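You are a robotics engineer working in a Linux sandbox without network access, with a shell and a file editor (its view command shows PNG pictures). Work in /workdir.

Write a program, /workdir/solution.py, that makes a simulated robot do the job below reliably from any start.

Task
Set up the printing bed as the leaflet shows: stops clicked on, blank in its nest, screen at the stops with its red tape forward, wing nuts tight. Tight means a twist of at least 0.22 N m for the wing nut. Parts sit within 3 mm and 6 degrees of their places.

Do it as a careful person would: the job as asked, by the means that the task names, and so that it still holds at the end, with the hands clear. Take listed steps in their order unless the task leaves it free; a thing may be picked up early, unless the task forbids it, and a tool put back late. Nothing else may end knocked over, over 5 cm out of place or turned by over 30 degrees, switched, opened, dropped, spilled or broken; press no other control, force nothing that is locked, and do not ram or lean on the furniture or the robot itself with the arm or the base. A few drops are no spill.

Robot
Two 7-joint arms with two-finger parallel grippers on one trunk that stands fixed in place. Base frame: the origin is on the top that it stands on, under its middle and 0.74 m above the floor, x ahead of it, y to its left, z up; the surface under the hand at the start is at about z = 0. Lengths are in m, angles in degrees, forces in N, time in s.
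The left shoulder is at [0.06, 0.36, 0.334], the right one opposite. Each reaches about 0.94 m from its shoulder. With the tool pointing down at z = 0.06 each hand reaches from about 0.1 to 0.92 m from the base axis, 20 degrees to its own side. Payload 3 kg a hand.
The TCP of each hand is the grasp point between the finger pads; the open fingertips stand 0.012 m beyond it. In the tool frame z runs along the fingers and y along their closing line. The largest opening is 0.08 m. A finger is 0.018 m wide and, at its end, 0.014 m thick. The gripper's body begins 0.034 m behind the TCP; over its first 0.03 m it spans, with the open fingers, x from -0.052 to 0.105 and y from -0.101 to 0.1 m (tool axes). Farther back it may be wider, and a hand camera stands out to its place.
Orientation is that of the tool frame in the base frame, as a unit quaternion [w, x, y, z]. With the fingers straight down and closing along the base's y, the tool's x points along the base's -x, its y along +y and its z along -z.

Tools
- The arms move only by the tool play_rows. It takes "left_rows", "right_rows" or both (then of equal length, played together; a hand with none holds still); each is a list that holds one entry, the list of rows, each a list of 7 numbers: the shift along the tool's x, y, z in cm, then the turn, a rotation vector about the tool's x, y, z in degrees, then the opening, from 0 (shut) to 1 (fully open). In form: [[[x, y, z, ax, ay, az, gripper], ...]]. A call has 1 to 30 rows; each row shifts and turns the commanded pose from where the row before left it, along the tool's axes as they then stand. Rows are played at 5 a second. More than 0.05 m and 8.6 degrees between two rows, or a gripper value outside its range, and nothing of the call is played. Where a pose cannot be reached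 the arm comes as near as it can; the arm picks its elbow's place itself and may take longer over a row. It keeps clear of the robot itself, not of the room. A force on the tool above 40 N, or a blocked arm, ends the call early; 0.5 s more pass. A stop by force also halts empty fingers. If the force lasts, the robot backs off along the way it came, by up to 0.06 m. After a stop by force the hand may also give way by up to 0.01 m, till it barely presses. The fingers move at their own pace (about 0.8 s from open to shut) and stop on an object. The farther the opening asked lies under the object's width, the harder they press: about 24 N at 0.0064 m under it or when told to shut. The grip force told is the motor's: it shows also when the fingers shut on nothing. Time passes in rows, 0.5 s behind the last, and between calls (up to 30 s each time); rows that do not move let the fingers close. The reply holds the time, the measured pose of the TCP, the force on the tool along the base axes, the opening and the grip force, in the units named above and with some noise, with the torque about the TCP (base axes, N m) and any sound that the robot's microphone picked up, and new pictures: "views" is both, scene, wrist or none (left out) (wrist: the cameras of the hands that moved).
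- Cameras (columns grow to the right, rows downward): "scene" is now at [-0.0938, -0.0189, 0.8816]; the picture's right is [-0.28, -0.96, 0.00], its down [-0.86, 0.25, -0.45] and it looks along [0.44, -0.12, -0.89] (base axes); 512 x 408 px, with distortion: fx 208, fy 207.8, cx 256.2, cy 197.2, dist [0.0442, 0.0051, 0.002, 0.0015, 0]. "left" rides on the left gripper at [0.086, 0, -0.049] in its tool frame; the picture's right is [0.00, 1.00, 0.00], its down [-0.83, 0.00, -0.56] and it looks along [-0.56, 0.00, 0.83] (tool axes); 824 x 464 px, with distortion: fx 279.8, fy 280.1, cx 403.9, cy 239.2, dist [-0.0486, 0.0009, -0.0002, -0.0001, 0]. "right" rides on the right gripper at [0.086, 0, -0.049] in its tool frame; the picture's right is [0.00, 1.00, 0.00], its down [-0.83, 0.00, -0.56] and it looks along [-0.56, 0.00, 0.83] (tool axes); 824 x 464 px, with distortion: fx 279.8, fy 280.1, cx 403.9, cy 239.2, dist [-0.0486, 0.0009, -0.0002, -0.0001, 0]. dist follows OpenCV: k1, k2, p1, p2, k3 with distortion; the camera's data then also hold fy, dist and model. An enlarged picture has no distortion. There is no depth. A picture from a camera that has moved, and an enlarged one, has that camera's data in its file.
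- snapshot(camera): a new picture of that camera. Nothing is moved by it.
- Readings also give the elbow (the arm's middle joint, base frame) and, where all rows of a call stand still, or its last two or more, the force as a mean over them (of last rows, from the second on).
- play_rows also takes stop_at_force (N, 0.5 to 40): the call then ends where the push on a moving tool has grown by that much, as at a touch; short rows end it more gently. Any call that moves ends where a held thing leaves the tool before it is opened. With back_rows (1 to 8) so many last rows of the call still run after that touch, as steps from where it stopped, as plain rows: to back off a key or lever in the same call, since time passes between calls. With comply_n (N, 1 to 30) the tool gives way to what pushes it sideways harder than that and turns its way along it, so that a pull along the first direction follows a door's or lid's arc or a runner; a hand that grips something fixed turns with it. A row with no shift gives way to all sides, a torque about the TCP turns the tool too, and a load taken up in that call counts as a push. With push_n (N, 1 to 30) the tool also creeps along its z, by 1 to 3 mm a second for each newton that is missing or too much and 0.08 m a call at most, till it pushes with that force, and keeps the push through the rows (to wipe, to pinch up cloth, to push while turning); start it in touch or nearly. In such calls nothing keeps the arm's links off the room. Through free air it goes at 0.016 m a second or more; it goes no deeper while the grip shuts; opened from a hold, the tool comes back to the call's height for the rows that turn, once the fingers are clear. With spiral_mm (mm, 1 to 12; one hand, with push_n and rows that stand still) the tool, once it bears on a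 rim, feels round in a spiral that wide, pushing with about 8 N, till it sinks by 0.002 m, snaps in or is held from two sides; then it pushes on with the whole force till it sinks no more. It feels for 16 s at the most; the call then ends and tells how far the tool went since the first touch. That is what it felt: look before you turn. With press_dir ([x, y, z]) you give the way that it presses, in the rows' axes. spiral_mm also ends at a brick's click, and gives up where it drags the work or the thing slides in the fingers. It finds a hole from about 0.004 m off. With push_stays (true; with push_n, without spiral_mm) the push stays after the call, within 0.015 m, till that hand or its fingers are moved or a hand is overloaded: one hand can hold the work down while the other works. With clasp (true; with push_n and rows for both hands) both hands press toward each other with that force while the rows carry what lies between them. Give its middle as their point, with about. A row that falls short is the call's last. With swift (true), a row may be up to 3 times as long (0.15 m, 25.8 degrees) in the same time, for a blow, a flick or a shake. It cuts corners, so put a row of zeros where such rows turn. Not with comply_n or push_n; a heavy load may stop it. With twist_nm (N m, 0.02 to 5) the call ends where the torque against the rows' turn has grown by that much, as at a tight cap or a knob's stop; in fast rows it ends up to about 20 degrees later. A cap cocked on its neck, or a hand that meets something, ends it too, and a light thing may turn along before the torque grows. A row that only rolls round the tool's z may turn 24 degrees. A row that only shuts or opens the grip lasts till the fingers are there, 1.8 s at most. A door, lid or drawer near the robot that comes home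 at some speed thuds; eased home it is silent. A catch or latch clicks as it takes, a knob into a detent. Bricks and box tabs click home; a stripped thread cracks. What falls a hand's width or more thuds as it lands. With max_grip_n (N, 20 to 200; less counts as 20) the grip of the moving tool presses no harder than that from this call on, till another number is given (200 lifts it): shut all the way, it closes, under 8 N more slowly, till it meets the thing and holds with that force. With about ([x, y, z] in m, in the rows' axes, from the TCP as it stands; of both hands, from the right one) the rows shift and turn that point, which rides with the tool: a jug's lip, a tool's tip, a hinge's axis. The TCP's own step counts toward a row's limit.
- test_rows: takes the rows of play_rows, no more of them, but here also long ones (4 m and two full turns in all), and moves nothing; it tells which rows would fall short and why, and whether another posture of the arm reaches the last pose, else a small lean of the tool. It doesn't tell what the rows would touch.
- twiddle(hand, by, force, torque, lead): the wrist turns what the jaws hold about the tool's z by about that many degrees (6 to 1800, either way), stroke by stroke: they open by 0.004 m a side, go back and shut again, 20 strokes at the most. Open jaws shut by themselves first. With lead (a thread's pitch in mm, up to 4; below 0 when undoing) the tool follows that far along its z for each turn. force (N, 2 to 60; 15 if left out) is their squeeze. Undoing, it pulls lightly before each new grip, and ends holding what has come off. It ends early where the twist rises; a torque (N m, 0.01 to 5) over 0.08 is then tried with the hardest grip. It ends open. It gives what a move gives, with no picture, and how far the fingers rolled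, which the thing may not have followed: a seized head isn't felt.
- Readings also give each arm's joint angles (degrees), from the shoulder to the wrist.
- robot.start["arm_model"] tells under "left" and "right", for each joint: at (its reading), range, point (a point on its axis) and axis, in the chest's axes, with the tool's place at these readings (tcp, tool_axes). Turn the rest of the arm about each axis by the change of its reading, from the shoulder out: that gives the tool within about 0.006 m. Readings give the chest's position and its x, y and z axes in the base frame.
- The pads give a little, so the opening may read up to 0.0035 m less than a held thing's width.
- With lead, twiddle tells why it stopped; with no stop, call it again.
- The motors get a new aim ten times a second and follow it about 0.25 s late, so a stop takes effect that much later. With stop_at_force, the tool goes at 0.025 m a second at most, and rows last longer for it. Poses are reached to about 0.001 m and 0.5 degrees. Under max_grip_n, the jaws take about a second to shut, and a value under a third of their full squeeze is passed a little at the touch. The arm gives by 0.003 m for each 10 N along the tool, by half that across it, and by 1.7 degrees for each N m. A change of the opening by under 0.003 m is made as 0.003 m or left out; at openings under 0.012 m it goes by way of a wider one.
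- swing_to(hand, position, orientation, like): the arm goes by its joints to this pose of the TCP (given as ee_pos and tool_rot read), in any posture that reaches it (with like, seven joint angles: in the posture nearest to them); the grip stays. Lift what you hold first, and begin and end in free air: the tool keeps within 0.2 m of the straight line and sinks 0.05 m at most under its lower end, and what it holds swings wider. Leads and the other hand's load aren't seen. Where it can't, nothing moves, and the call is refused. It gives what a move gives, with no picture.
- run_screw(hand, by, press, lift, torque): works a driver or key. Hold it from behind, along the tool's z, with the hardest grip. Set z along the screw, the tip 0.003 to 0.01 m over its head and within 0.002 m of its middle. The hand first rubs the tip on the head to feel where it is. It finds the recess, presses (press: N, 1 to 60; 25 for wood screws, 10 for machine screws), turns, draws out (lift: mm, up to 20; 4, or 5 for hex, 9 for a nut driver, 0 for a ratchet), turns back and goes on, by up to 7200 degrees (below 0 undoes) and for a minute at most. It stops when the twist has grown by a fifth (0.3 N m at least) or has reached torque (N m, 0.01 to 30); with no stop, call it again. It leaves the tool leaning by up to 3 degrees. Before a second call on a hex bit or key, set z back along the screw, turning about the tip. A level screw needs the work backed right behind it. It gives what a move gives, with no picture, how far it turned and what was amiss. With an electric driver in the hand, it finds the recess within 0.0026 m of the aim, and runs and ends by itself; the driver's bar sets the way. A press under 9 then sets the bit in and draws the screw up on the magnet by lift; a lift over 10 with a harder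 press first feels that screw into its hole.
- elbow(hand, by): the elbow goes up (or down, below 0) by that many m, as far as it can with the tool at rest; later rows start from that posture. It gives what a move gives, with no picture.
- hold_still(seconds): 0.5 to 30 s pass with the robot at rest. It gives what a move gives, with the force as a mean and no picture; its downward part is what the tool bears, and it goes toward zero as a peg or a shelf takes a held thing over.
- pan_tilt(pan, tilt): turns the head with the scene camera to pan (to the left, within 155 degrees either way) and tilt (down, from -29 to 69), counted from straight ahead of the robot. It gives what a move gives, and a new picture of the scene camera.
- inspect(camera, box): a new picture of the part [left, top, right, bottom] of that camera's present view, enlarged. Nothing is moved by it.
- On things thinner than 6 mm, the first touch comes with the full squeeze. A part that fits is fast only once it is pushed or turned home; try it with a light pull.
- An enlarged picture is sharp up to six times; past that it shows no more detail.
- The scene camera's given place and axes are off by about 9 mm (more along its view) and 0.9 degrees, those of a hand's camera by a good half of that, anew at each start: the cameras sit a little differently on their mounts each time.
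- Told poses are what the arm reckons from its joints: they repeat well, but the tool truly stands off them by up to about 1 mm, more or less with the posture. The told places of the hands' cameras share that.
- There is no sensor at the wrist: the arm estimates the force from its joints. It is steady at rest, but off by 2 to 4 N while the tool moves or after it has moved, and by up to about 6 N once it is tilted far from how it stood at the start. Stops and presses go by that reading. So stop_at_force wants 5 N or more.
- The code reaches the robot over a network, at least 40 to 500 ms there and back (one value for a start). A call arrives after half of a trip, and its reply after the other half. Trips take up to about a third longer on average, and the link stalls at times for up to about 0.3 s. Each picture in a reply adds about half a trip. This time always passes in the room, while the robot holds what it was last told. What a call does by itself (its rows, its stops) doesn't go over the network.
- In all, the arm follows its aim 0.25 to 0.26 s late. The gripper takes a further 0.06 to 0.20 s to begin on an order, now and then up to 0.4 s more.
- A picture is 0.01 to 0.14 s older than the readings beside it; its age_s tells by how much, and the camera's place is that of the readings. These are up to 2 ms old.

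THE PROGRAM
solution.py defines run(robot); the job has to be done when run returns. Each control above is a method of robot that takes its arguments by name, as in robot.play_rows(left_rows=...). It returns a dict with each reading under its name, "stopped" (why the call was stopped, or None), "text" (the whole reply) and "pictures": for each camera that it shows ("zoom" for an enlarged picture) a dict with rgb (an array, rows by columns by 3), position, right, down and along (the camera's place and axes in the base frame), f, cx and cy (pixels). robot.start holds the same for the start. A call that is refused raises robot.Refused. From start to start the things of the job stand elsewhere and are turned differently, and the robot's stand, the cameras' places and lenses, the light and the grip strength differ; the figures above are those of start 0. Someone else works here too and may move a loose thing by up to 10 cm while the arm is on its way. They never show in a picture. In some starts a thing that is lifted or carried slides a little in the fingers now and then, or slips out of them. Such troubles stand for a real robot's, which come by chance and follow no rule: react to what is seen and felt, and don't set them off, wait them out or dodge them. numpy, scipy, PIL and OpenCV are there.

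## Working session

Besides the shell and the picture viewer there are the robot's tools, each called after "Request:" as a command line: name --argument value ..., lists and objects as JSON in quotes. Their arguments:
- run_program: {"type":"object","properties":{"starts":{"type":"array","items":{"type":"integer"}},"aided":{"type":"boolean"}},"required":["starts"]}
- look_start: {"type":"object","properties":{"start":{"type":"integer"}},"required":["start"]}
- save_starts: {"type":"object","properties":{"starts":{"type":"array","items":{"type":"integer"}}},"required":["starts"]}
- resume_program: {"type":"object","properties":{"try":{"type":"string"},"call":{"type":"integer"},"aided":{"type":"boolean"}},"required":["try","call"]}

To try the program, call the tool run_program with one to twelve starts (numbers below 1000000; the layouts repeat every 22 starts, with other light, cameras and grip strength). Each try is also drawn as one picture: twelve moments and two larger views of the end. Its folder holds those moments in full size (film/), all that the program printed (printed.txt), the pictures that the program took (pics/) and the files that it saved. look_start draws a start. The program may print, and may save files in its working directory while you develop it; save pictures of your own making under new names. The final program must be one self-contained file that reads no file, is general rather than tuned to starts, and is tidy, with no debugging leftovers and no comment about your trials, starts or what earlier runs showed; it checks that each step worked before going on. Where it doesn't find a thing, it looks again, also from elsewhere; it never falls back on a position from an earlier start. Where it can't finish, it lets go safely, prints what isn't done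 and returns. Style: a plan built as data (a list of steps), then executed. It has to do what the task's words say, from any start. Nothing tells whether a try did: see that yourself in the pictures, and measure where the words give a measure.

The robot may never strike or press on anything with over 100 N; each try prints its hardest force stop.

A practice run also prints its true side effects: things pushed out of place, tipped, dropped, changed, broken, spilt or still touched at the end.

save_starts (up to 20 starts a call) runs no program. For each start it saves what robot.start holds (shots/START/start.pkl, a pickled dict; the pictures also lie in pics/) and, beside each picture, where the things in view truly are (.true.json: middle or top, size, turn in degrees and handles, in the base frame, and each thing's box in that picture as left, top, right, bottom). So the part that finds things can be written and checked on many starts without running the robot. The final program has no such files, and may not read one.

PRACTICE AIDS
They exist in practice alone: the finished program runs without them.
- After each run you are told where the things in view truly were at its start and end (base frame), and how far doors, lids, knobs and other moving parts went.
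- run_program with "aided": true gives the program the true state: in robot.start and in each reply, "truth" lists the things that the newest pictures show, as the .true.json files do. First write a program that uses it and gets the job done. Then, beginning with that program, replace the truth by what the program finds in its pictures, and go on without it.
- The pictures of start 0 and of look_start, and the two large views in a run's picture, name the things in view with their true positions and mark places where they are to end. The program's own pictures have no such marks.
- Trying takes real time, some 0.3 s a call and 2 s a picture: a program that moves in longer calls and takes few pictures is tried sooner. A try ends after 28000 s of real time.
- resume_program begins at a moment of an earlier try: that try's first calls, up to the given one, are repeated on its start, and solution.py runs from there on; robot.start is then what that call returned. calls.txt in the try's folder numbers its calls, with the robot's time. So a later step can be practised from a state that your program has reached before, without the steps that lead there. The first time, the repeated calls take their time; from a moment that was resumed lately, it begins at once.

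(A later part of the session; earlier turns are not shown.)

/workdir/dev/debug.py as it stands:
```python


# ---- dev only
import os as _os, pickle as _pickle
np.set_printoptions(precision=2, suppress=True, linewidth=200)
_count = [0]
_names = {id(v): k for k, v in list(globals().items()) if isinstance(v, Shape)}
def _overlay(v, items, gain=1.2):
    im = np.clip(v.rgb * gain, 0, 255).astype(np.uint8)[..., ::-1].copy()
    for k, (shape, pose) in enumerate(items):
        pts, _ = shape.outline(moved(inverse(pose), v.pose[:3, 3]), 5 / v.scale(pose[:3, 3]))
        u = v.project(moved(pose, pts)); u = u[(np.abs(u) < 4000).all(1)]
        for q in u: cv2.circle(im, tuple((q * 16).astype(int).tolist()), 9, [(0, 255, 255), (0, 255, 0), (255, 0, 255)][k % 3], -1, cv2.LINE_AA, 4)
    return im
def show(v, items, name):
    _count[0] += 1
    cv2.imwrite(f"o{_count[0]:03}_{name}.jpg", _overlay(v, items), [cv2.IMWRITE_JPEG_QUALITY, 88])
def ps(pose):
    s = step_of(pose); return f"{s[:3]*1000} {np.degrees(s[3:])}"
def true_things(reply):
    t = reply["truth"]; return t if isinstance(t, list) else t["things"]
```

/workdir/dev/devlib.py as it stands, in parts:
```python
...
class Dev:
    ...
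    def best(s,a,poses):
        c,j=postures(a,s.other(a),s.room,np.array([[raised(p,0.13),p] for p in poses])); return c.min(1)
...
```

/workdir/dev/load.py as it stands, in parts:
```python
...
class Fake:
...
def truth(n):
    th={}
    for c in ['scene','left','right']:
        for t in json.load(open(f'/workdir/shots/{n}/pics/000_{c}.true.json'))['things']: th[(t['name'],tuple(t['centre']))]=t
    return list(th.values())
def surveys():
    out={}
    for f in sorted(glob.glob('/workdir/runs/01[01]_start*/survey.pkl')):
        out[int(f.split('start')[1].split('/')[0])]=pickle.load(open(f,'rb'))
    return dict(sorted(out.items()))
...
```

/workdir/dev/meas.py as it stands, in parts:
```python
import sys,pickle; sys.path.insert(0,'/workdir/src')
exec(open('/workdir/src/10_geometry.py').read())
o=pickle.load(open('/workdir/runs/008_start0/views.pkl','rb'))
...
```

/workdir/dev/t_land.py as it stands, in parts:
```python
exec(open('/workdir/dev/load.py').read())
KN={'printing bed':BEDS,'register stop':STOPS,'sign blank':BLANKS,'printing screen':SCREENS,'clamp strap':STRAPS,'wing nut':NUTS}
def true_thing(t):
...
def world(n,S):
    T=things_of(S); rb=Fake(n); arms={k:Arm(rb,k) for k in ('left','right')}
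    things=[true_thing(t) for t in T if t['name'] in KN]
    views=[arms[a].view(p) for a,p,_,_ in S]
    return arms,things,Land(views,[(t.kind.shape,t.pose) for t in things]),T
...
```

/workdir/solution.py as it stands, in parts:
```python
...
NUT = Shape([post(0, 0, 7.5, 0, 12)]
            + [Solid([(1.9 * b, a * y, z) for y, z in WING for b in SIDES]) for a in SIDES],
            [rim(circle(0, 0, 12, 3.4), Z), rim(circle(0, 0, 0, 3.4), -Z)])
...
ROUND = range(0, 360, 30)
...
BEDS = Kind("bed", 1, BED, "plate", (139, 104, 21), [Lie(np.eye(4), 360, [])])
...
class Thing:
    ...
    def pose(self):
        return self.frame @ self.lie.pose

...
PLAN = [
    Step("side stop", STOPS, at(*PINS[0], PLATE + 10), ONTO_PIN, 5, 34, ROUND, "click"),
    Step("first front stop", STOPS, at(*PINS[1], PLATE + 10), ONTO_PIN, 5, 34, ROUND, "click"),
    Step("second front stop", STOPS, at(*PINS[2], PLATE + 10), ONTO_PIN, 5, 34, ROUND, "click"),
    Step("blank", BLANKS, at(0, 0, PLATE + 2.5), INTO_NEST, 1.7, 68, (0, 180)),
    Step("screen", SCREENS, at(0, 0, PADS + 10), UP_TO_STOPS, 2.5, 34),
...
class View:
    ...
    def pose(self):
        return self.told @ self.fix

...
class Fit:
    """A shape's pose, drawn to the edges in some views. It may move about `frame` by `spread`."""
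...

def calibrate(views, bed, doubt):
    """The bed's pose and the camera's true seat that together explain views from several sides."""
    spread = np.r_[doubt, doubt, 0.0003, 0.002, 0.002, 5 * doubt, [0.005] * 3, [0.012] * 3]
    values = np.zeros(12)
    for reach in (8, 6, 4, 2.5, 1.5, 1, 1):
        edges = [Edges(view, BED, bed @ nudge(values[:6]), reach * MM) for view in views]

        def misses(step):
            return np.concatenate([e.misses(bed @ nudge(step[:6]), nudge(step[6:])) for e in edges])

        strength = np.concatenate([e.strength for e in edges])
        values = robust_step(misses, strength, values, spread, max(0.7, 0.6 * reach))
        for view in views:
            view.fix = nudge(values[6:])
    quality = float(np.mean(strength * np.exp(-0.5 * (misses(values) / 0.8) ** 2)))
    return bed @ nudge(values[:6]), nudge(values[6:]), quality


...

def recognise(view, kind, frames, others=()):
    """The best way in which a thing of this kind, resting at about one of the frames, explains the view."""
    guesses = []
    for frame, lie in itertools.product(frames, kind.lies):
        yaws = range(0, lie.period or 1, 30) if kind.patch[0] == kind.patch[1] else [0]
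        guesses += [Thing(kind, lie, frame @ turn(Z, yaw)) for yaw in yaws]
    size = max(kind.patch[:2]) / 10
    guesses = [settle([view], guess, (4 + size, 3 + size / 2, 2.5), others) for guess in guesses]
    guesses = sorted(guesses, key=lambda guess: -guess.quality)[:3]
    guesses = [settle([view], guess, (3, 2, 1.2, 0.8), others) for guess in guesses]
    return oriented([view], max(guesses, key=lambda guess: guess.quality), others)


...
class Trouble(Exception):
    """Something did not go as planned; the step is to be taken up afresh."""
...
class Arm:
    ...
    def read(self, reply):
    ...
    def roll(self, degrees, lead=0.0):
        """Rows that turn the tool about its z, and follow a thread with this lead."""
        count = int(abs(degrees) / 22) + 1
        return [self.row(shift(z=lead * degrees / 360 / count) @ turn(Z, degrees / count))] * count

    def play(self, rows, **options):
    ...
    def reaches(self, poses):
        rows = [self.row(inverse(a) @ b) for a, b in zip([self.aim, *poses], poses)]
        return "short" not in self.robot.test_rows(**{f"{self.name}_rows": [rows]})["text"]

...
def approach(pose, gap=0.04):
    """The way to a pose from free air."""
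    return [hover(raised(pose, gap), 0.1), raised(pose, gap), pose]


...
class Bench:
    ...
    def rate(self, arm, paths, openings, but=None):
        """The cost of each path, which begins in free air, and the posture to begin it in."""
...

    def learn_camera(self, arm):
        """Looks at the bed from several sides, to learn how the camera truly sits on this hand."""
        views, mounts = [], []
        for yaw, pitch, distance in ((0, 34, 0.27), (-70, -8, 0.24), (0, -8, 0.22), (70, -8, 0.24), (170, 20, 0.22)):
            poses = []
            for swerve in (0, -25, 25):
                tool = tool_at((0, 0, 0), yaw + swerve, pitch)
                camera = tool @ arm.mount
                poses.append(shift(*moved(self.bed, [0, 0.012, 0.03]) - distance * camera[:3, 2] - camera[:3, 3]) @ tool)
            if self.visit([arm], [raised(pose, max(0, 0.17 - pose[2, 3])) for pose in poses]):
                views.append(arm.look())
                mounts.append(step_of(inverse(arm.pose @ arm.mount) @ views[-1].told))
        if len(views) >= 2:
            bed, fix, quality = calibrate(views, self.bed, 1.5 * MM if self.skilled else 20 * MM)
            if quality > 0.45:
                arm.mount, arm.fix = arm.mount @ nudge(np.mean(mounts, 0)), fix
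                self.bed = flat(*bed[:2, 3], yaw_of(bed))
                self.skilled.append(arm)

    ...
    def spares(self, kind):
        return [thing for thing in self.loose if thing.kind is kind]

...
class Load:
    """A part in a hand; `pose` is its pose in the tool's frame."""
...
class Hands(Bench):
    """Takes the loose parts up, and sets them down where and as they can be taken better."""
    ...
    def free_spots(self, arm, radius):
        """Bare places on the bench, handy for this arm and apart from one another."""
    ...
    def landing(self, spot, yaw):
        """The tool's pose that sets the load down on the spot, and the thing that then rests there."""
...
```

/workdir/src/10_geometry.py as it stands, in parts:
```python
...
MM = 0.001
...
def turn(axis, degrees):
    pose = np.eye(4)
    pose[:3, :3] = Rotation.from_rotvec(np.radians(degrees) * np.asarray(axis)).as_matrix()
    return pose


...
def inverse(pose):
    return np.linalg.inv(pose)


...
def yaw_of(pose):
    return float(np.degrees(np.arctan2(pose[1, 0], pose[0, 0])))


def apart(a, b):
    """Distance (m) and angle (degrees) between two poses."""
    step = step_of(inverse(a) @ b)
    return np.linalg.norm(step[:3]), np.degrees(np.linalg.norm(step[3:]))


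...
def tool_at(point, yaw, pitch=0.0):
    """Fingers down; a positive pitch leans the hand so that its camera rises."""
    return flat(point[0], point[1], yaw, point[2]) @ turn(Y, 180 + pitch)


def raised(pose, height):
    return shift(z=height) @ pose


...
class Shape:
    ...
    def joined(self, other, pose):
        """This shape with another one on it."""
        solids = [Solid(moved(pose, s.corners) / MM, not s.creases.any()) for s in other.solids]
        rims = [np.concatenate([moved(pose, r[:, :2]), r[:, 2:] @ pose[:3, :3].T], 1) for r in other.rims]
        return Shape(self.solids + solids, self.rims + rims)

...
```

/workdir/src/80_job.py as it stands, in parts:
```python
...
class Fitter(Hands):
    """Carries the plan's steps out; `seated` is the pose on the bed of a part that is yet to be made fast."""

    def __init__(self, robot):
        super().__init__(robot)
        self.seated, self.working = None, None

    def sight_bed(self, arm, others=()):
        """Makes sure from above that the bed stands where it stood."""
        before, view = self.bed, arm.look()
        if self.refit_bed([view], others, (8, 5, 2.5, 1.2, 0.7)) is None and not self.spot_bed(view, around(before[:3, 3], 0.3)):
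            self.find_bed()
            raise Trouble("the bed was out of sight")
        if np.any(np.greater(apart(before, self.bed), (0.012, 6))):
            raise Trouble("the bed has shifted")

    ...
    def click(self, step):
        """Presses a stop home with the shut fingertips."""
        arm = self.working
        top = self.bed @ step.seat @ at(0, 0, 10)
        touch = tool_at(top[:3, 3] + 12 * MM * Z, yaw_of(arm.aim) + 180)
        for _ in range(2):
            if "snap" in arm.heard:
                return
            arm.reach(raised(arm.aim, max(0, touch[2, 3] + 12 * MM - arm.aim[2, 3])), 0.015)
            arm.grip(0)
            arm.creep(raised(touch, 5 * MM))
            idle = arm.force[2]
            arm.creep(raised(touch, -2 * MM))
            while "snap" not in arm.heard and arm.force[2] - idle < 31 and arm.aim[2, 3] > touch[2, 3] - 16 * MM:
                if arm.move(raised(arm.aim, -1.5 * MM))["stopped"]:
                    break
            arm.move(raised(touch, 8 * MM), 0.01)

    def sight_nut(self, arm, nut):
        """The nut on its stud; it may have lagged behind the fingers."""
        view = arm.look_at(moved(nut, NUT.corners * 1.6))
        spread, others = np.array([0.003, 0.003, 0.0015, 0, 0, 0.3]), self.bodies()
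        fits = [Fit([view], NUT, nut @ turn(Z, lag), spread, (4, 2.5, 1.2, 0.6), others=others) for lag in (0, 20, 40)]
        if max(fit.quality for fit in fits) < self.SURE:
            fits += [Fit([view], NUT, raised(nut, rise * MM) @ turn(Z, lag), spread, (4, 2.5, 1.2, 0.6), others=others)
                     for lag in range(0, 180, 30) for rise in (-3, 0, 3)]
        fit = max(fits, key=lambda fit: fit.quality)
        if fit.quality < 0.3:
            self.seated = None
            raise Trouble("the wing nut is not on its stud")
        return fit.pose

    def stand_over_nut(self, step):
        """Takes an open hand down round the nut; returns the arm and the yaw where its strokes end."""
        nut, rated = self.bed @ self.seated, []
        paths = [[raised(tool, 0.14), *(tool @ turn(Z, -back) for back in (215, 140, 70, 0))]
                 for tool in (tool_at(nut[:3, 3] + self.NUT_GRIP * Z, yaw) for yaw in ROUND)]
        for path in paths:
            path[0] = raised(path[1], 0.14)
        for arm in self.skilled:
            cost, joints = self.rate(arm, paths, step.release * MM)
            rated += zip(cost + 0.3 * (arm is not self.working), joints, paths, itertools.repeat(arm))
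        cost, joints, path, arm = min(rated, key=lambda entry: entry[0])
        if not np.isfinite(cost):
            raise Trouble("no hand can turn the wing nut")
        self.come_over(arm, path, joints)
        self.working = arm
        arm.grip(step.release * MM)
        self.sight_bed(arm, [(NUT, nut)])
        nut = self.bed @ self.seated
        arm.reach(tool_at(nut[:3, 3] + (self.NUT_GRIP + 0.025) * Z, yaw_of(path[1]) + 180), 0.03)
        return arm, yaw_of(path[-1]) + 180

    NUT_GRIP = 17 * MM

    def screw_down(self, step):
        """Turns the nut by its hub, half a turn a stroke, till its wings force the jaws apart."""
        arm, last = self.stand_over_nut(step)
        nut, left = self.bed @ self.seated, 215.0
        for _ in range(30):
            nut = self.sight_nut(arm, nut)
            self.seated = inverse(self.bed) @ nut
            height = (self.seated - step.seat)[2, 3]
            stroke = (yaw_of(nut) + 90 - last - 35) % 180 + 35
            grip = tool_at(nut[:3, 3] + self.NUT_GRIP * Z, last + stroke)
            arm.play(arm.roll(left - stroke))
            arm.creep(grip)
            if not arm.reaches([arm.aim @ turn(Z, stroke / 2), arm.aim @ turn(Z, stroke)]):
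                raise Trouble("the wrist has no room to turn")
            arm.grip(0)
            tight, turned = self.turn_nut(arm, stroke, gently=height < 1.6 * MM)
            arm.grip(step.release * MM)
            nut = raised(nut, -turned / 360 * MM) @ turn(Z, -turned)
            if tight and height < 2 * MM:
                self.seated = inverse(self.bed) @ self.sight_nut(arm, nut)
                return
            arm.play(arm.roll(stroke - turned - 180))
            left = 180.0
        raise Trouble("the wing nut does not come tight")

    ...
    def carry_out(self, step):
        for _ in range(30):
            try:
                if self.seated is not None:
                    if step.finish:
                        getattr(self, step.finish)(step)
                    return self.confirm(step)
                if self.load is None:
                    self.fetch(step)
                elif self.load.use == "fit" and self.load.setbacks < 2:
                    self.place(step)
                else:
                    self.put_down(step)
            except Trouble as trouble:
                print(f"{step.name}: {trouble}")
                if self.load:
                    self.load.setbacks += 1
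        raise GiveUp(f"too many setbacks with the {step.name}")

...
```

```bash
cd /workdir && python3 - <<'E'
p='src/10_geometry.py'; s=open(p).read()
s=s.replace("np.arctan2(pose[1, 0], pose[0, 0])","np.arctan2(-pose[0, 1], pose[1, 1])")
open(p,'w').write(s)
p='src/80_job.py'; s=open(p).read()
s=s.replace(") + 180)","))").replace("yaw_of(path[-1]) + 180","yaw_of(path[-1])")
s=s.replace('''        paths = [[raised(tool, 0.14), *(tool @ turn(Z, -back) for back in (215, 140, 70, 0))]
                 for tool in (tool_at(nut[:3, 3] + self.NUT_GRIP * Z, yaw) for yaw in ROUND)]
        for path in paths:
            path[0] = raised(path[1], 0.14)
''','''        paths = [[tool_at(nut[:3, 3] + (self.NUT_GRIP + height) * Z, yaw + back)
                  for height, back in ((0.14, 180), (0, 180), (0, 215), (0, 120), (0, 60), (0, 0))] for yaw in ROUND]
''')
s=s.replace('''    NUT_GRIP = 17 * MM

''','')
s=s.replace('''made fast."""

    def __init__''','''made fast."""

    NUT_GRIP = 17 * MM

    def __init__''')
s=s.replace("nut, left = self.bed @ self.seated, 215.0","nut = self.bed @ self.seated")
s=s.replace("            arm.play(arm.roll(left - stroke))\n","").replace("            left = 180.0\n","")
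open(p,'w').write(s)
E
cat > dev/trace.py <<'E'


# ---- dev only: tracing
import time as _time
_T = {'t': 0.0, 'truth': [], 'r0': _time.time()}
def log(*a): print(f"[{_T['t']:6.1f}]", *a)
def fr(p): return f"({p[0,3]*1000:.1f},{p[1,3]*1000:.1f},{p[2,3]*1000:.1f} y{yaw_of(p):.1f})"
def tls(p): return fr(p)[:-1] + f" p{np.degrees(np.arcsin(np.clip(-p[2,0],-1,1))):.0f})"
def th(t): return f"{t.kind.name}/{[l is t.lie for l in t.kind.lies].index(True)}{fr(t.frame)} q{t.quality:.2f}"
_NAMES = {'stop':'register stop','blank':'sign blank','screen':'printing screen','strap':'clamp strap','wing nut':'wing nut','bed':'printing bed'}
def tru(name=None):
    return [(t['name'][-6:], [round(c*1000) for c in t['centre']], round(t['yaw']), round(t.get('tilt',0))) for t in _T['truth'] if t['name'] == _NAMES.get(name) or name is None and t['name'] in _NAMES.values()]
class Spy:
    def __init__(s, r): s.r = r; s.start = r.start; s.Refused = r.Refused
    def __getattr__(s, k):
        f = getattr(s.r, k)
        def call(**kw):
            try: rep = f(**kw)
            except s.r.Refused as e:
                log('REFUSED', k, str(e)[:250]); raise
            _T['t'] = rep.get('time_s', _T['t'])
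            if rep.get('truth'): _T['truth'] = true_things(rep)
            if rep.get('stopped'): log('  stopped', k, rep['stopped'][:130])
            if k == 'test_rows' and 'short' in rep['text']: log('  test', rep['text'][:250])
            elif k != 'test_rows':
                for l in rep['text'].split('\n'):
                    if l.startswith('heard') or 'short' in l: log('  ', l[:200])
            return rep
        return call
def after(cls, name, fn, before=None):
    orig = getattr(cls, name)
    def w(*a, **k):
        if before: before(*a, **k)
        r = orig(*a, **k); fn(r, *a, **k); return r
    setattr(cls, name, w)
def nop(*a, **k): pass
_fits = []
_fi = Fit.__init__
def _fit_init(s, views, shape, pose, *a, **k):
    _fi(s, views, shape, pose, *a, **k); s.views, s.shape, s.start = views, shape, pose; _fits.append(s); del _fits[:-60]
Fit.__init__ = _fit_init
def lastfit(shape, pose=None):
    c = [f for f in _fits if f.shape is shape and (pose is None or f.pose is pose)]
    return c[-1] if c else None
_lv = [None]
after(Arm, 'view', lambda r, a, p: _lv.__setitem__(0, r))
after(Arm, 'swing', lambda r, a, g, j: log(' swing', a.name, r, tls(g), np.degrees(a.joints).round().astype(int), 'off plan', np.degrees(np.abs(a.joints - j).max()).round()))
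after(Bench, 'find_bed', lambda r, b: log('bed', fr(b.bed)))
after(Bench, 'learn_camera', lambda r, b, a: log('camera', a.name, a in b.skilled, ps(a.fix), fr(b.bed)))
_cal = calibrate
def calibrate(v, b, d):
    r = _cal(v, b, d); log(' calibrate', len(v), round(r[2], 2), ps(r[0])); return r
_rec = recognise
def recognise(view, kind, frames, others=()):
    r = _rec(view, kind, frames, others); log('  recognise', th(r)); show(view, [(kind.shape, r.pose)], f'rec{r.quality*100:.0f}'); return r
def _surveyed(r, b):
    log('survey', *[th(t) for t in b.loose], sep='\n    ')
after(Bench, 'survey', _surveyed)
def _located(r, b, a, t, closely):
    log('  located', th(r), tru(t.kind.name))
    if closely: show(_lv[0], [(r.kind.shape, r.pose)], 'pick')
after(Hands, 'locate', _located)
def _take0(b, a, t, g, j): log('TAKE', a.name, th(t), g.use, 'tool', tls(t.frame @ g.tool))
after(Hands, 'take', nop, _take0)
_ways = Hands.ways
def _w(b, step, things, *a, **k):
    r = _ways(b, step, things, *a, **k)
    if k.get('but'): log(' ways', th(things[0]), {f"{x.name[0]}{u}": round(min([w.cost for w in r if w.arm is x and w.grasp.use == u] + [np.inf]), 1) for x in b.skilled for u in ('fit', 'right', 'shunt') if any(w.arm is x and w.grasp.use == u and np.isfinite(w.cost) for w in r)})
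    return r
Hands.ways = _w
after(Arm, 'grip', lambda r, a, o: o == 0 and log('  shut', round(a.width * 1000, 1), tls(a.pose), 'F', a.force))
_ml = Hands.mind_load
def _mind(b, view=None):
    load = b.load; p0 = load.pose
    try: return _ml(b, view)
    finally:
        f = lastfit(load.kind.shape)
        if b.load:
            log('  held', f"q{f.quality:.2f} w{load.arm.width*1000:.1f}", ps(load.pose @ inverse(p0)), f"tilt {load.tilt:.1f}")
            if view is not None or f.quality < 0.5 or apart(load.pose, p0)[0] > 2.5 * MM: show(f.views[0], [(load.kind.shape, f.views[0].tool @ load.pose), (b.built, b.bed)], 'held')
Hands.mind_load = _mind
def _bedfit(r, b, views, *a):
    f = _fits[-1]; log('  bed', f"q{f.quality:.2f} n{f.count}", fr(f.pose), ps(inverse(f.start) @ f.pose))
    if r is None: show(views[-1], [(b.built, f.pose)], 'nobed')
after(Bench, 'refit_bed', _bedfit)
after(Fitter, 'place', nop, lambda b, s: log('PLACE', s.name))
after(Hands, 'put_down', lambda r, b, s: log(' put', th(b.loose[-1]), tru(s.kind.name)), lambda b, s: log('PUT DOWN'))
after(Fitter, 'lower', lambda r, b, s, seat: log('  lower', r, ps(inverse(seat) @ b.load.arm.pose @ b.load.pose), 'F', b.load.arm.force))
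after(Fitter, 'click', lambda r, b, s: log('  click', b.working.heard))
def _sn(r, b, a, n):
    f = lastfit(NUT, r); log('  nut', f"q{f.quality:.2f}", fr(inverse(b.bed) @ r), 'lag', round((yaw_of(r) - yaw_of(n) + 90) % 180 - 90), np.degrees(a.joints).round().astype(int), [t for t in tru('wing nut') if t[1][2] > 50])
    if f.quality < 0.45: show(f.views[0], [(NUT, r)], 'nut')
after(Fitter, 'sight_nut', _sn)
after(Fitter, 'turn_nut', lambda r, b, a, s, gently: log('  turn', round(s), gently, r[0], round(r[1]), 'w', round(a.width * 1000, 1), 'F', a.force))
_cf = Fitter.confirm
def _confirm(b, s):
    try: return _cf(b, s)
    finally:
        f = lastfit(s.kind.shape)
        if f: log('  confirm', f"q{f.quality:.2f}", ps(inverse(f.start) @ f.pose), tru(s.kind.name)); show(f.views[0], [(s.kind.shape, f.pose)], 'placed')
Fitter.confirm = _confirm
_ti = Trouble.__init__
def _trouble(s, *a):
    _ti(s, *a); log('TROUBLE', *a, tru())
    if _lv[0] is not None: show(_lv[0], [], 'trouble')
Trouble.__init__ = _trouble
_run = run
def run(robot):
    try: _run(Spy(robot))
    except Exception:
        import traceback; traceback.print_exc(file=__import__('sys').stdout)
    log('END real', round(_time.time() - _T['r0']))
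E
cat > dbuild.sh <<'E'
#!/bin/bash
cd /workdir; cat src/*.py dev/debug.py dev/trace.py "$@" > solution.py; python3 -m py_compile solution.py
E
chmod +x dbuild.sh; ./dbuild.sh
cat > dev/t_job.py <<'E'
__name__='x'
exec(open('/workdir/dev/t_land.py').read())
Ss=surveys()
for n in map(int,sys.argv[1:]):
    T=truth(n); rb=Fake(n); b=Fitter(rb); b.skilled=b.arms
    arms,things,land,T=world(n,Ss[n])
    b.land=land; b.bed=[t for t in things if t.kind is BEDS][0].frame; b.loose=[t for t in things if t.kind is not BEDS]
    for step in PLAN:
        for k in range(4):
            t0=time.time()
            ways=[w for t in b.spares(step.kind) for w in b.ways(step,[t],but=t)]
            w=min(ways,key=lambda w:w.cost); print(n,step.name,w.arm.name,w.grasp.use,round(w.cost,1),round(time.time()-t0,1),end=' | ')
            b.loose.remove(w.thing)
            if w.grasp.use=='fit': break
            w.arm.pose=w.thing.frame@w.grasp.tool; b.load=load=Load(w.arm,w.thing,w.grasp); arm=w.arm
            t0=time.time()
            choices=[(s,y) for s in b.free_spots(arm,np.hypot(*load.kind.patch[:2])*MM) for y in ROUND]
            tools,ths=zip(*(b.landing(*c) for c in choices))
            cost,j=b.rate(arm,[approach(t) for t in tools],load.grasp.gape); best=np.argsort(cost)[:24]
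            ways=b.ways(step,[ths[k] for k in best],('fit','right'))
            onward=[min([20]+[x.cost for x in ways if x.thing is ths[k]]) for k in best]
            i=np.argmin(cost[best]+onward); print('put',len(choices)//12,choices[best[i]],round(cost[best[i]],1),round(onward[i],1),round(time.time()-t0,1),end=' | ')
            b.loose.append(ths[best[i]])
        print()
        b.built=b.built.joined(step.kind.shape,step.seat)
E
python3 dev/t_job.py 0 2
```

```text
0 side stop left fit 0.5 4.8 | 
0 first front stop left fit 0.8 3.1 | 
0 second front stop left fit 0.9 1.4 | 
0 blank right fit 2.7 0.4 | 
0 screen right fit 3.9 0.8 | 
0 first strap left fit 2.0 2.0 | 
0 second strap left fit 2.7 1.0 | 
0 first wing nut right right 5.9 1.4 | put 7 (array([0.21, 0.11, 0.  ]), 210) 1.2 0.8 3.5 | 0 first wing nut right fit 0.8 1.3 | 
0 second wing nut left shunt 8.0 0.7 | put 7 (array([0.48, 0.12, 0.  ]), 30) 1.1 4.8 3.9 | 0 second wing nut left right 4.8 0.9 | put 7 (array([0.48, 0.12, 0.  ]), 210) 1.2 0.7 3.2 | 0 second wing nut left fit 0.7 0.7 | 
2 side stop left fit 0.5 3.4 | 
2 first front stop left fit 0.8 2.8 | 
2 second front stop left fit 1.3 1.6 | 
2 blank right fit 2.4 0.7 | 
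2 screen right fit 2.1 0.6 | 
2 first strap left fit 2.2 1.7 | 
2 second strap left fit 5.7 0.6 | 
2 first wing nut left right 5.5 1.3 | put 7 (array([0.48 , 0.366, 0.   ]), 330) 1.9 1.0 3.1 | 2 first wing nut left fit 1.0 0.9 | 
2 second wing nut left shunt 13.6 0.4 | put 7 (array([0.46 , 0.226, 0.   ]), 30) 1.4 4.8 2.8 | 2 second wing nut left right 4.8 0.7 | put 7 (array([0.46 , 0.226, 0.   ]), 180) 1.2 0.8 4.1 | 2 second wing nut right fit 0.8 0.7 | 
```

Request:
run_program --starts '[0,2]' --aided true

```text
start 0: the program ran to its end; ended at 85 s after 53 calls; force stops 0; side effects: none; picture: runs/019_start0/film.png
truly, at the start (base frame, m): printing bed middle [0.355, -0.13, 0.037], turned -90.0 degrees; sign blank middle [0.248, 0.138, 0.015], turned -63.0 degrees; printing screen middle [0.423, -0.454, 0.01], turned -95.0 degrees; clamp strap middle [0.163, -0.073, 0.005], turned -144.0 degrees; clamp strap middle [0.477, 0.141, 0.005], turned -77.0 degrees; register stop middle [0.221, 0.015, 0.01], turned -12.0 degrees; register stop middle [0.355, 0.099, 0.01], turned 99.0 degrees; register stop middle [0.482, 0.203, 0.01], turned -82.0 degrees; wing nut middle [0.202, -0.206, 0.008], turned -52.0 degrees; wing nut middle [0.298, -0.373, 0.008], turned 17.0 degrees; printing leaflet middle [0.655, -0.19, 0.133], turned -88.0 degrees; reflective tape roll middle [0.62, -0.55, 0.013], turned 180.0 degrees; reflective tape roll middle [0.7, -0.48, 0.013], turned 180.0 degrees; reflective tape roll middle [0.61, -0.67, 0.013], turned 180.0 degrees; reflective tape roll middle [0.72, -0.6, 0.013], turned 180.0 degrees
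truly, at the end (base frame, m): printing bed middle [0.355, -0.13, 0.037], turned -90.0 degrees; sign blank middle [0.248, 0.138, 0.015], turned -63.0 degrees; printing screen middle [0.423, -0.454, 0.01], turned -95.0 degrees; clamp strap middle [0.163, -0.073, 0.005], turned -144.0 degrees; clamp strap middle [0.477, 0.141, 0.005], turned -77.0 degrees; register stop middle [0.221, 0.015, 0.01], turned -12.0 degrees; register stop middle [0.355, 0.099, 0.01], turned 99.0 degrees; register stop middle [0.482, 0.203, 0.01], turned -82.0 degrees; wing nut middle [0.202, -0.206, 0.008], turned -52.0 degrees; wing nut middle [0.298, -0.373, 0.008], turned 17.0 degrees
 -1 161 -38  34 -68] off plan 1.0
[  30.6]  calibrate 5 0.78 [ 343.36 -130.14    0.42] [ -0.02  -0.13 -89.72]
[  30.6] camera right True [-1.84  0.38 -3.12] [-0.04  0.24  0.24] (343.4,-130.1,0.0 y-89.7)
[  34.5]  swing right True (380.0,-359.9,600.0 y-0.0 p-20) [ -2 -23   2 100   0 123  -1] off plan 0.0
[  37.1]  swing left True (394.2,-148.4,211.4 y-25.0 p-34) [49 37  4 81 12 93 25] off plan 1.0
[  41.2]  swing left True (361.2,-61.0,171.4 y-95.0 p8) [ 44   7  10 138   8  29 -48] off plan 5.0
[  45.8]  swing left True (304.7,-106.7,170.0 y-25.0 p8) [ 65   9  -2 136 -10  30  46] off plan 2.0
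[  53.6]  swing left True (361.6,-199.1,171.4 y95.0 p8) [  30   35   37  100  -27   61 -186] off plan 1.0
[  57.3]  swing left True (347.2,-124.1,170.0 y145.0 p-20) [  63   12   -5  136  -28   15 -131] off plan 3.0
[  58.5]  calibrate 5 0.72 [ 342.55 -129.4    -0.26] [  0.04  -0.02 -89.91]
[  58.5] camera left True [-2.69  1.08  1.4 ] [-0.17 -0.17 -0.49] (342.6,-129.4,0.0 y-89.9)
[  63.3]  swing left True (380.0,360.1,600.0 y-0.0 p-20) [ -2 -23   1 100   0 123  -1] off plan 1.0
[  65.8]  swing right True (350.0,150.6,380.0 y-20.0 p-22) [ 50   9   4 101  21  78  68] off plan 3.0
[  66.9]   recognise screen/0(426.6,-452.2,0.0 y-94.9) q0.69
[  66.9]   recognise blank/0(248.3,137.6,12.0 y117.6) q0.92
[  66.9]   recognise strap/0(164.5,-73.8,0.0 y-143.8) q0.86
[  66.9]   recognise strap/0(477.6,142.4,0.0 y-77.2) q0.67
[  66.9]   recognise stop/0(482.6,203.8,0.0 y-0.0) q0.91
[  66.9]   recognise stop/0(355.7,99.8,0.0 y-0.0) q0.93
[  66.9]   recognise stop/0(221.9,14.8,0.0 y-0.0) q0.84
[  66.9]   recognise wing nut/1(204.6,-205.6,0.0 y-142.8) q0.68
[  66.9]   recognise wing nut/1(301.3,-372.2,0.0 y-72.0) q0.67
[  77.0]  swing right True (350.0,-129.4,380.0 y-0.0 p-22) [ 32 -22   0 132  12  88  30] off plan 1.0
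[  83.4]  swing right True (350.0,-429.4,380.0 y-20.0 p-22) [ -4 -32  -9 140  -1  94   9] off plan 0.0
Traceback (most recent call last):
  File "solution.py", line 1781, in run
    try: _run(Spy(robot))
         ~~~~^^^^^^^^^^^^
  File "solution.py", line 1644, in run
    fitter.survey()
    ~~~~~~~~~~~~~^^
  File "solution.py", line 1706, in w
    r = orig(*a, **k); fn(r, *a, **k); return r
                       ~~^^^^^^^^^^^^
  File "solution.py", line 1729, in _surveyed
    log('survey', *[th(t) for t in b.loose], sep='\n    ')
    ~~~^^^^^^^^^^^^^^^^^^^^^^^^^^^^^^^^^^^^^^^^^^^^^^^^^^^
TypeError: log() got an unexpected keyword argument 'sep'
[  84.6] END real 175

start 2: the program ran to its end; ended at 76 s after 53 calls; force stops 0; side effects: none; picture: runs/019_start2/film.png
truly, at the start (base frame, m): printing bed middle [0.334, -0.082, 0.037], turned 10.0 degrees; sign blank middle [0.257, 0.128, 0.015], turned -115.0 degrees; printing screen middle [0.394, -0.406, 0.01], turned 83.0 degrees; clamp strap middle [0.44, 0.137, 0.005], turned 17.0 degrees; clamp strap middle [0.526, 0.092, 0.005], turned -33.0 degrees; register stop middle [0.364, 0.082, 0.01], turned -88.0 degrees; register stop middle [0.373, 0.125, 0.01], turned -72.0 degrees; register stop middle [0.5, 0.262, 0.01], turned 144.0 degrees; wing nut middle [0.258, -0.298, 0.008], turned 109.0 degrees; wing nut middle [0.183, -0.356, 0.008], turned -7.0 degrees; printing leaflet middle [0.679, -0.08, 0.133], turned -90.0 degrees; reflective tape roll middle [0.62, -0.5, 0.013], turned -180.0 degrees; reflective tape roll middle [0.7, -0.43, 0.013], turned -180.0 degrees
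truly, at the end (base frame, m): printing bed middle [0.334, -0.082, 0.037], turned 10.0 degrees; sign blank middle [0.257, 0.128, 0.015], turned -115.0 degrees; printing screen middle [0.394, -0.406, 0.01], turned 83.0 degrees; clamp strap middle [0.44, 0.137, 0.005], turned 17.0 degrees; clamp strap middle [0.526, 0.092, 0.005], turned -33.0 degrees; register stop middle [0.364, 0.082, 0.01], turned -88.0 degrees; register stop middle [0.373, 0.125, 0.01], turned -72.0 degrees; register stop middle [0.5, 0.262, 0.01], turned 144.0 degrees; wing nut middle [0.258, -0.298, 0.008], turned 109.0 degrees; wing nut middle [0.183, -0.356, 0.008], turned -7.0 degrees
324.6,-69.2,170.0 y145.0 p-20) [ 46  -8   6 156 -34  36 -65] off plan 0.0
[  27.4]  calibrate 5 0.74 [335.73 -93.32   0.2 ] [0.15 0.06 9.94]
[  27.4] camera right True [-1.84 -3.06 -6.02] [-0.24  0.03 -0.08] (335.7,-93.3,0.0 y9.9)
[  30.8]  swing right True (380.0,-360.0,600.0 y-0.0 p-20) [ -3 -23   2 100   1 123  -1] off plan 0.0
[  33.0]  swing left True (372.8,-99.5,211.5 y-25.0 p-34) [48 28  3 97 13 87 22] off plan 1.0
[  36.8]  swing left True (340.0,-12.5,171.5 y-95.0 p8) [ 48   0   4 148  12  26 -53] off plan 4.0
[  41.8]  swing left True (277.8,-81.2,170.0 y-0.0 p8) [ 67   5  -2 141 -13  32  76] off plan 1.0
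[  49.9]  swing left True (339.4,-150.5,171.5 y95.0 p8) [  24   27   42  113  -25   56 -186] off plan 0.0
[  54.5]  swing left True (323.9,-84.4,170.0 y-165.0 p-20) [ 64   9  -1 135 -33  36 -75] off plan 4.0
[  55.6]  calibrate 5 0.76 [335.64 -94.59  -0.19] [ 0.13 -0.07  9.32]
[  55.6] camera left True [ 3.8  -4.11 -7.31] [-0.42 -0.33 -0.08] (335.6,-94.6,0.0 y9.3)
[  59.0]  swing left True (350.0,185.4,380.0 y-20.0 p-22) [ 27 -25   2 134   4  92   8] off plan 0.0
[  60.0]   recognise blank/0(257.3,129.0,12.0 y64.8) q0.93
[  60.0]   recognise strap/0(441.1,137.0,0.0 y16.2) q0.95
[  60.0]   recognise strap/0(526.1,91.5,0.0 y-33.6) q0.81
[  60.0]   recognise stop/0(501.8,261.3,0.0 y-0.0) q0.90
[  60.0]   recognise stop/0(373.3,125.5,0.0 y-0.0) q0.92
[  60.0]   recognise stop/0(363.9,82.5,0.0 y-0.0) q0.92
[  60.0]   recognise wing nut/1(180.3,-351.6,0.0 y-96.4) q0.65
[  60.0]   recognise wing nut/1(255.2,-294.7,0.0 y18.8) q0.67
[  67.0]  swing left True (380.0,360.0,600.0 y-0.0 p-20) [ -2 -23   2 100   0 123  -1] off plan 0.0
[  68.7]  swing right True (350.0,-94.6,380.0 y20.0 p-22) [ 33 -15   6 126   8  91  16] off plan 0.0
[  69.8]   recognise screen/0(395.4,-403.8,0.0 y83.1) q0.63
[  75.0]  swing right True (350.0,-394.6,380.0 y-0.0 p-22) [  4 -34  -8 141  -5  94  -1] off plan 0.0
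Traceback (most recent call last):
  File "solution.py", line 1781, in run
    try: _run(Spy(robot))
         ~~~~^^^^^^^^^^^^
  File "solution.py", line 1644, in run
    fitter.survey()
    ~~~~~~~~~~~~~^^
  File "solution.py", line 1706, in w
    r = orig(*a, **k); fn(r, *a, **k); return r
                       ~~^^^^^^^^^^^^
  File "solution.py", line 1729, in _surveyed
    log('survey', *[th(t) for t in b.loose], sep='\n    ')
    ~~~^^^^^^^^^^^^^^^^^^^^^^^^^^^^^^^^^^^^^^^^^^^^^^^^^^^
TypeError: log() got an unexpected keyword argument 'sep'
[  76.1] END real 165
```

```bash
cd /workdir && python3 - <<'E'
p='dev/trace.py'; s=open(p).read()
s=s.replace('''def log(*a): print(f"[{_T['t']:6.1f}]", *a)''','''def log(*a, **k):
    with open('trace.txt', 'a') as f: print(f"[{_T['t']:6.1f} #{_T['n']}]", *a, **k, file=f)
_print = print
def print(*a, **k):
    if 'file' in k: return _print(*a, **k)
    log('>>', *a)
    if not str(a[0]).startswith('done'): _print(*a)''')
s=s.replace("'truth': [],","'truth': [], 'n': 0,").replace("            try: rep = f(**kw)","            _T['n'] += 1\n            try: rep = f(**kw)")
s=s.replace("    log('END real'","    print('END real'")
open(p,'w').write(s)
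E
./dbuild.sh
```

```text
(no output)
```

Request:
run_program --starts '[0,1,2,3,4,5]' --aided true

```text
start 0: the program ran to its end; ended at 901 s after 713 calls; force stops 1, the hardest at 40 N; side effects: none; picture: runs/020_start0/film.png
truly, at the start (base frame, m): printing bed middle [0.355, -0.13, 0.037], turned -90.0 degrees; sign blank middle [0.248, 0.138, 0.015], turned -63.0 degrees; printing screen middle [0.423, -0.454, 0.01], turned -95.0 degrees; clamp strap middle [0.163, -0.073, 0.005], turned -144.0 degrees; clamp strap middle [0.477, 0.141, 0.005], turned -77.0 degrees; register stop middle [0.221, 0.015, 0.01], turned -12.0 degrees; register stop middle [0.355, 0.099, 0.01], turned 99.0 degrees; register stop middle [0.482, 0.203, 0.01], turned -82.0 degrees; wing nut middle [0.202, -0.206, 0.008], turned -52.0 degrees; wing nut middle [0.298, -0.373, 0.008], turned 17.0 degrees; printing leaflet middle [0.655, -0.19, 0.133], turned -88.0 degrees; reflective tape roll middle [0.62, -0.55, 0.013], turned 180.0 degrees; reflective tape roll middle [0.7, -0.48, 0.013], turned 180.0 degrees; reflective tape roll middle [0.61, -0.67, 0.013], turned 180.0 degrees; reflective tape roll middle [0.72, -0.6, 0.013], turned 180.0 degrees
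truly, at the end (base frame, m): printing bed middle [0.354, -0.129, 0.037], turned -90.0 degrees; printing screen middle [0.342, -0.129, 0.038], turned -90.0 degrees; clamp strap middle [0.419, -0.189, 0.053], turned -91.0 degrees; clamp strap middle [0.421, -0.069, 0.053], turned -90.0 degrees; register stop middle [0.267, -0.189, 0.031], turned -13.0 degrees; register stop middle [0.268, -0.069, 0.031], turned 38.0 degrees; register stop middle [0.343, -0.024, 0.031], turned -171.0 degrees; wing nut middle [0.42, -0.19, 0.068], turned 99.0 degrees; wing nut middle [0.421, -0.07, 0.068], turned 96.0 degrees
first wing nut: the right hand was held up
second wing nut: the wing nut is not where it was
second wing nut: the wing nut lies otherwise than it seemed
END real 1527

start 1: the program ran to its end; ended at 998 s after 700 calls; force stops 1, the hardest at 40 N; side effects: none; picture: runs/020_start1/film.png
truly, at the start (base frame, m): printing bed middle [0.355, -0.13, 0.037], turned -90.0 degrees; sign blank middle [0.251, 0.137, 0.015], turned -76.0 degrees; printing screen middle [0.438, -0.44, 0.01], turned -121.0 degrees; clamp strap middle [0.376, 0.178, 0.005], turned 131.0 degrees; clamp strap middle [0.282, 0.255, 0.005], turned -22.0 degrees; register stop middle [0.436, 0.087, 0.01], turned 101.0 degrees; register stop middle [0.381, 0.1, 0.01], turned -50.0 degrees; register stop middle [0.464, 0.184, 0.01], turned -105.0 degrees; wing nut middle [0.263, -0.373, 0.008], turned 89.0 degrees; printing leaflet middle [0.642, -0.017, 0.133], turned -80.0 degrees; reflective tape roll middle [0.62, -0.55, 0.013], turned 180.0 degrees; reflective tape roll middle [0.7, -0.48, 0.013], turned 180.0 degrees; reflective tape roll middle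 [0.61, -0.67, 0.013], turned 180.0 degrees; reflective tape roll middle [0.72, -0.6, 0.013], turned 180.0 degrees
truly, at the end (base frame, m): printing bed middle [0.356, -0.129, 0.037], turned -91.0 degrees; printing screen middle [0.344, -0.129, 0.038], turned -91.0 degrees; clamp strap middle [0.423, -0.07, 0.053], turned -91.0 degrees; clamp strap middle [0.421, -0.19, 0.053], turned -92.0 degrees; register stop middle [0.268, -0.188, 0.031], turned 68.0 degrees; register stop middle [0.345, -0.025, 0.031], turned -113.0 degrees; register stop middle [0.27, -0.068, 0.031], turned -164.0 degrees; wing nut middle [0.423, -0.07, 0.068], turned 55.0 degrees; wing nut middle [0.421, -0.19, 0.068], turned 93.0 degrees
first wing nut: the wing nut is not where it was
END real 1624

start 2: the program ran to its end; ended at 574 s after 552 calls; force stops 0; side effects: none; picture: runs/020_start2/film.png
truly, at the start (base frame, m): printing bed middle [0.334, -0.082, 0.037], turned 10.0 degrees; sign blank middle [0.257, 0.128, 0.015], turned -115.0 degrees; printing screen middle [0.394, -0.406, 0.01], turned 83.0 degrees; clamp strap middle [0.44, 0.137, 0.005], turned 17.0 degrees; clamp strap middle [0.526, 0.092, 0.005], turned -33.0 degrees; register stop middle [0.364, 0.082, 0.01], turned -88.0 degrees; register stop middle [0.373, 0.125, 0.01], turned -72.0 degrees; register stop middle [0.5, 0.262, 0.01], turned 144.0 degrees; wing nut middle [0.258, -0.298, 0.008], turned 109.0 degrees; wing nut middle [0.183, -0.356, 0.008], turned -7.0 degrees; printing leaflet middle [0.679, -0.08, 0.133], turned -90.0 degrees; reflective tape roll middle [0.62, -0.5, 0.013], turned -180.0 degrees; reflective tape roll middle [0.7, -0.43, 0.013], turned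 -180.0 degrees
truly, at the end (base frame, m): printing bed middle [0.331, -0.084, 0.037], turned 5.0 degrees; printing screen middle [0.332, -0.096, 0.038], turned 5.0 degrees; clamp strap middle [0.265, -0.024, 0.053], turned 5.0 degrees; clamp strap middle [0.385, -0.013, 0.053], turned 4.0 degrees; register stop middle [0.398, -0.166, 0.031], turned -114.0 degrees; register stop middle [0.279, -0.176, 0.031], turned -152.0 degrees; register stop middle [0.228, -0.105, 0.031], turned 118.0 degrees; wing nut middle [0.266, -0.024, 0.068], turned -26.0 degrees; wing nut middle [0.183, -0.356, 0.008], turned -7.0 degrees
first wing nut: the wing nut is not where it was
first wing nut: the wing nut is not on its stud
first wing nut: no hand can take the wing nut where it lies
first wing nut: the left hand would fall short
first wing nut: the left hand would fall short
first wing nut: the left hand would fall short
first wing nut: the left hand would fall short
first wing nut: the left hand would fall short
first wing nut: the left hand would fall short
first wing nut: the left hand would fall short
first wing nut: the left hand would fall short
first wing nut: the left hand would fall short
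first wing nut: the left hand would fall short
first wing nut: the left hand would fall short
first wing nut: the left hand would fall short
first wing nut: the left hand would fall short
first wing nut: the left hand would fall short
first wing nut: the left hand would fall short
first wing nut: the left hand would fall short
first wing nut: the left hand would fall short
first wing nut: the left hand would fall short
first wing nut: the left hand would fall short
first wing nut: the left hand would fall short
first wing nut: the left hand would fall short
first wing nut: the left hand would fall short
first wing nut: the left hand would fall short
stopping: too many setbacks with the first wing nut
not done: first wing nut, second wing nut
END real 1066

start 3: the program ran to its end; ended at 1112 s after 700 calls; force stops 0; side effects: none; picture: runs/020_start3/film.png
truly, at the start (base frame, m): printing bed middle [0.355, -0.13, 0.037], turned -90.0 degrees; sign blank middle [0.283, 0.164, 0.015], turned -88.0 degrees; printing screen middle [0.44, -0.422, 0.01], turned -177.0 degrees; clamp strap middle [0.132, -0.036, 0.005], turned 149.0 degrees; clamp strap middle [0.506, 0.07, 0.005], turned 84.0 degrees; register stop middle [0.32, 0.07, 0.01], turned 177.0 degrees; register stop middle [0.274, 0.049, 0.01], turned -151.0 degrees; register stop middle [0.442, 0.107, 0.01], turned 165.0 degrees; wing nut middle [0.296, -0.363, 0.008], turned -3.0 degrees; wing nut middle [0.226, -0.49, 0.008], turned 141.0 degrees; printing leaflet middle [0.681, -0.096, 0.133], turned -90.0 degrees; reflective tape roll middle [0.62, -0.55, 0.013], turned -180.0 degrees; reflective tape roll middle [0.7, -0.48, 0.013], turned -180.0 degrees; reflective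 tape roll middle [0.61, -0.67, 0.013], turned -180.0 degrees
truly, at the end (base frame, m): printing bed middle [0.353, -0.131, 0.037], turned -92.0 degrees; printing screen middle [0.341, -0.131, 0.038], turned -91.0 degrees; clamp strap middle [0.417, -0.193, 0.053], turned -92.0 degrees; clamp strap middle [0.421, -0.074, 0.053], turned -91.0 degrees; register stop middle [0.268, -0.069, 0.031], turned 145.0 degrees; register stop middle [0.265, -0.189, 0.031], turned -158.0 degrees; register stop middle [0.344, -0.027, 0.031], turned 133.0 degrees; wing nut middle [0.421, -0.073, 0.068], turned 81.0 degrees; wing nut middle [0.417, -0.193, 0.068], turned 45.0 degrees
second front stop: no hand can take the stop where it lies
first wing nut: the wing nut is not where it was
END real 1685

start 4: the program ran to its end; ended at 1267 s after 984 calls; force stops 0; side effects: none; picture: runs/020_start4/film.png
truly, at the start (base frame, m): printing bed middle [0.361, -0.112, 0.037], turned 86.0 degrees; sign blank middle [0.268, 0.155, 0.015], turned -105.0 degrees; printing screen middle [0.455, -0.428, 0.01], turned -82.0 degrees; clamp strap middle [0.101, 0.059, 0.005], turned 28.0 degrees; clamp strap middle [0.519, 0.058, 0.005], turned -173.0 degrees; register stop middle [0.343, 0.065, 0.01], turned 165.0 degrees; register stop middle [0.455, 0.108, 0.01], turned 148.0 degrees; register stop middle [0.349, 0.105, 0.01], turned -38.0 degrees; wing nut middle [0.316, -0.339, 0.008], turned 100.0 degrees; printing leaflet middle [0.677, -0.127, 0.133], turned -90.0 degrees; reflective tape roll middle [0.62, -0.55, 0.013], turned -180.0 degrees; reflective tape roll middle [0.61, -0.67, 0.013], turned -180.0 degrees; reflective tape roll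 middle [0.7, -0.48, 0.013], turned -180.0 degrees; reflective tape roll middle [0.72, -0.6, 0.013], turned -180.0 degrees
truly, at the end (base frame, m): printing bed middle [0.352, -0.12, 0.037], turned 79.0 degrees; printing screen middle [0.364, -0.121, 0.038], turned 79.0 degrees; clamp strap middle [0.299, -0.048, 0.053], turned 79.0 degrees; clamp strap middle [0.277, -0.166, 0.053], turned 79.0 degrees; register stop middle [0.449, -0.077, 0.031], turned 145.0 degrees; register stop middle [0.345, -0.225, 0.031], turned -167.0 degrees; register stop middle [0.426, -0.195, 0.031], turned -108.0 degrees; wing nut middle [0.299, -0.048, 0.068], turned -61.0 degrees; wing nut middle [0.276, -0.166, 0.068], turned 30.0 degrees
side stop: the stop does not go in
side stop: the stop does not go in
first strap: the strap is not where it was
first wing nut: the wing nut is not where it was
first wing nut: the wing nut does not go in
second wing nut: the left arm finds no way there
second wing nut: the wing nut is not where it was
second wing nut: the left arm finds no way there
second wing nut: the wing nut is not where it was
second wing nut: the wing nut sits badly in the fingers
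second wing nut: the wing nut lies otherwise than it seemed
second wing nut: the wing nut does not go in
END real 2146

start 5: the program ran to its end; ended at 358 s after 237 calls; force stops 1, the hardest at 40 N; side effects: none; picture: runs/020_start5/film.png
truly, at the start (base frame, m): printing bed middle [0.325, 0.493, 0.037], turned 166.0 degrees; sign blank middle [0.303, 0.774, 0.015], turned -101.0 degrees; printing screen middle [0.444, 0.101, 0.01], turned -106.0 degrees; clamp strap middle [0.42, 0.775, 0.005], turned 80.0 degrees; clamp strap middle [0.52, 0.742, 0.005], turned 53.0 degrees; register stop middle [0.439, 0.663, 0.01], turned -50.0 degrees; register stop middle [0.418, 0.706, 0.01], turned -108.0 degrees; register stop middle [0.339, 0.868, 0.01], turned 111.0 degrees; wing nut middle [0.28, 0.323, 0.008], turned 92.0 degrees; wing nut middle [0.316, 0.212, 0.008], turned 132.0 degrees; reflective tape roll middle [0.62, 0.05, 0.013], turned 180.0 degrees; reflective tape roll middle [0.7, 0.12, 0.013], turned 180.0 degrees; reflective tape roll middle [0.61, -0.07, 0.013], turned 180.0 degrees; printing leaflet middle [0.679, 0.47, 0.133], turned -90.0 degrees; reflective tape roll middle [0.72, 0.0, 0.013], turned 180.0 degrees; reflective tape roll middle [0.71, -0.12, 0.013], turned 180.0 degrees
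truly, at the end (base frame, m): printing bed middle [0.168, 0.836, 0.023], turned 73.0 degrees; sign blank middle [0.195, 0.937, 0.003], turned -52.0 degrees; printing screen middle [0.444, 0.101, 0.01], turned -106.0 degrees; clamp strap middle [0.42, 0.775, 0.005], turned 80.0 degrees; clamp strap middle [0.52, 0.742, 0.005], turned 53.0 degrees; register stop middle [0.154, 0.992, 0.012], turned -115.0 degrees; register stop middle [0.126, 0.74, 0.026], turned 172.0 degrees; wing nut middle [0.28, 0.323, 0.008], turned 92.0 degrees; wing nut middle [0.316, 0.212, 0.008], turned 132.0 degrees
second front stop: the stop does not go in
second front stop: the left arm finds no way up
second front stop: the left arm finds no way up
second front stop: the left arm finds no way up
second front stop: the left arm finds no way up
second front stop: the left arm finds no way up
second front stop: the left arm finds no way up
second front stop: the left arm finds no way there
second front stop: something lies on the chosen place
second front stop: the stop has slipped out of the fingers
stopping: no stop is to be seen
not done: second front stop, blank, screen, first strap, second strap, first wing nut, second wing nut
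END real 657
```

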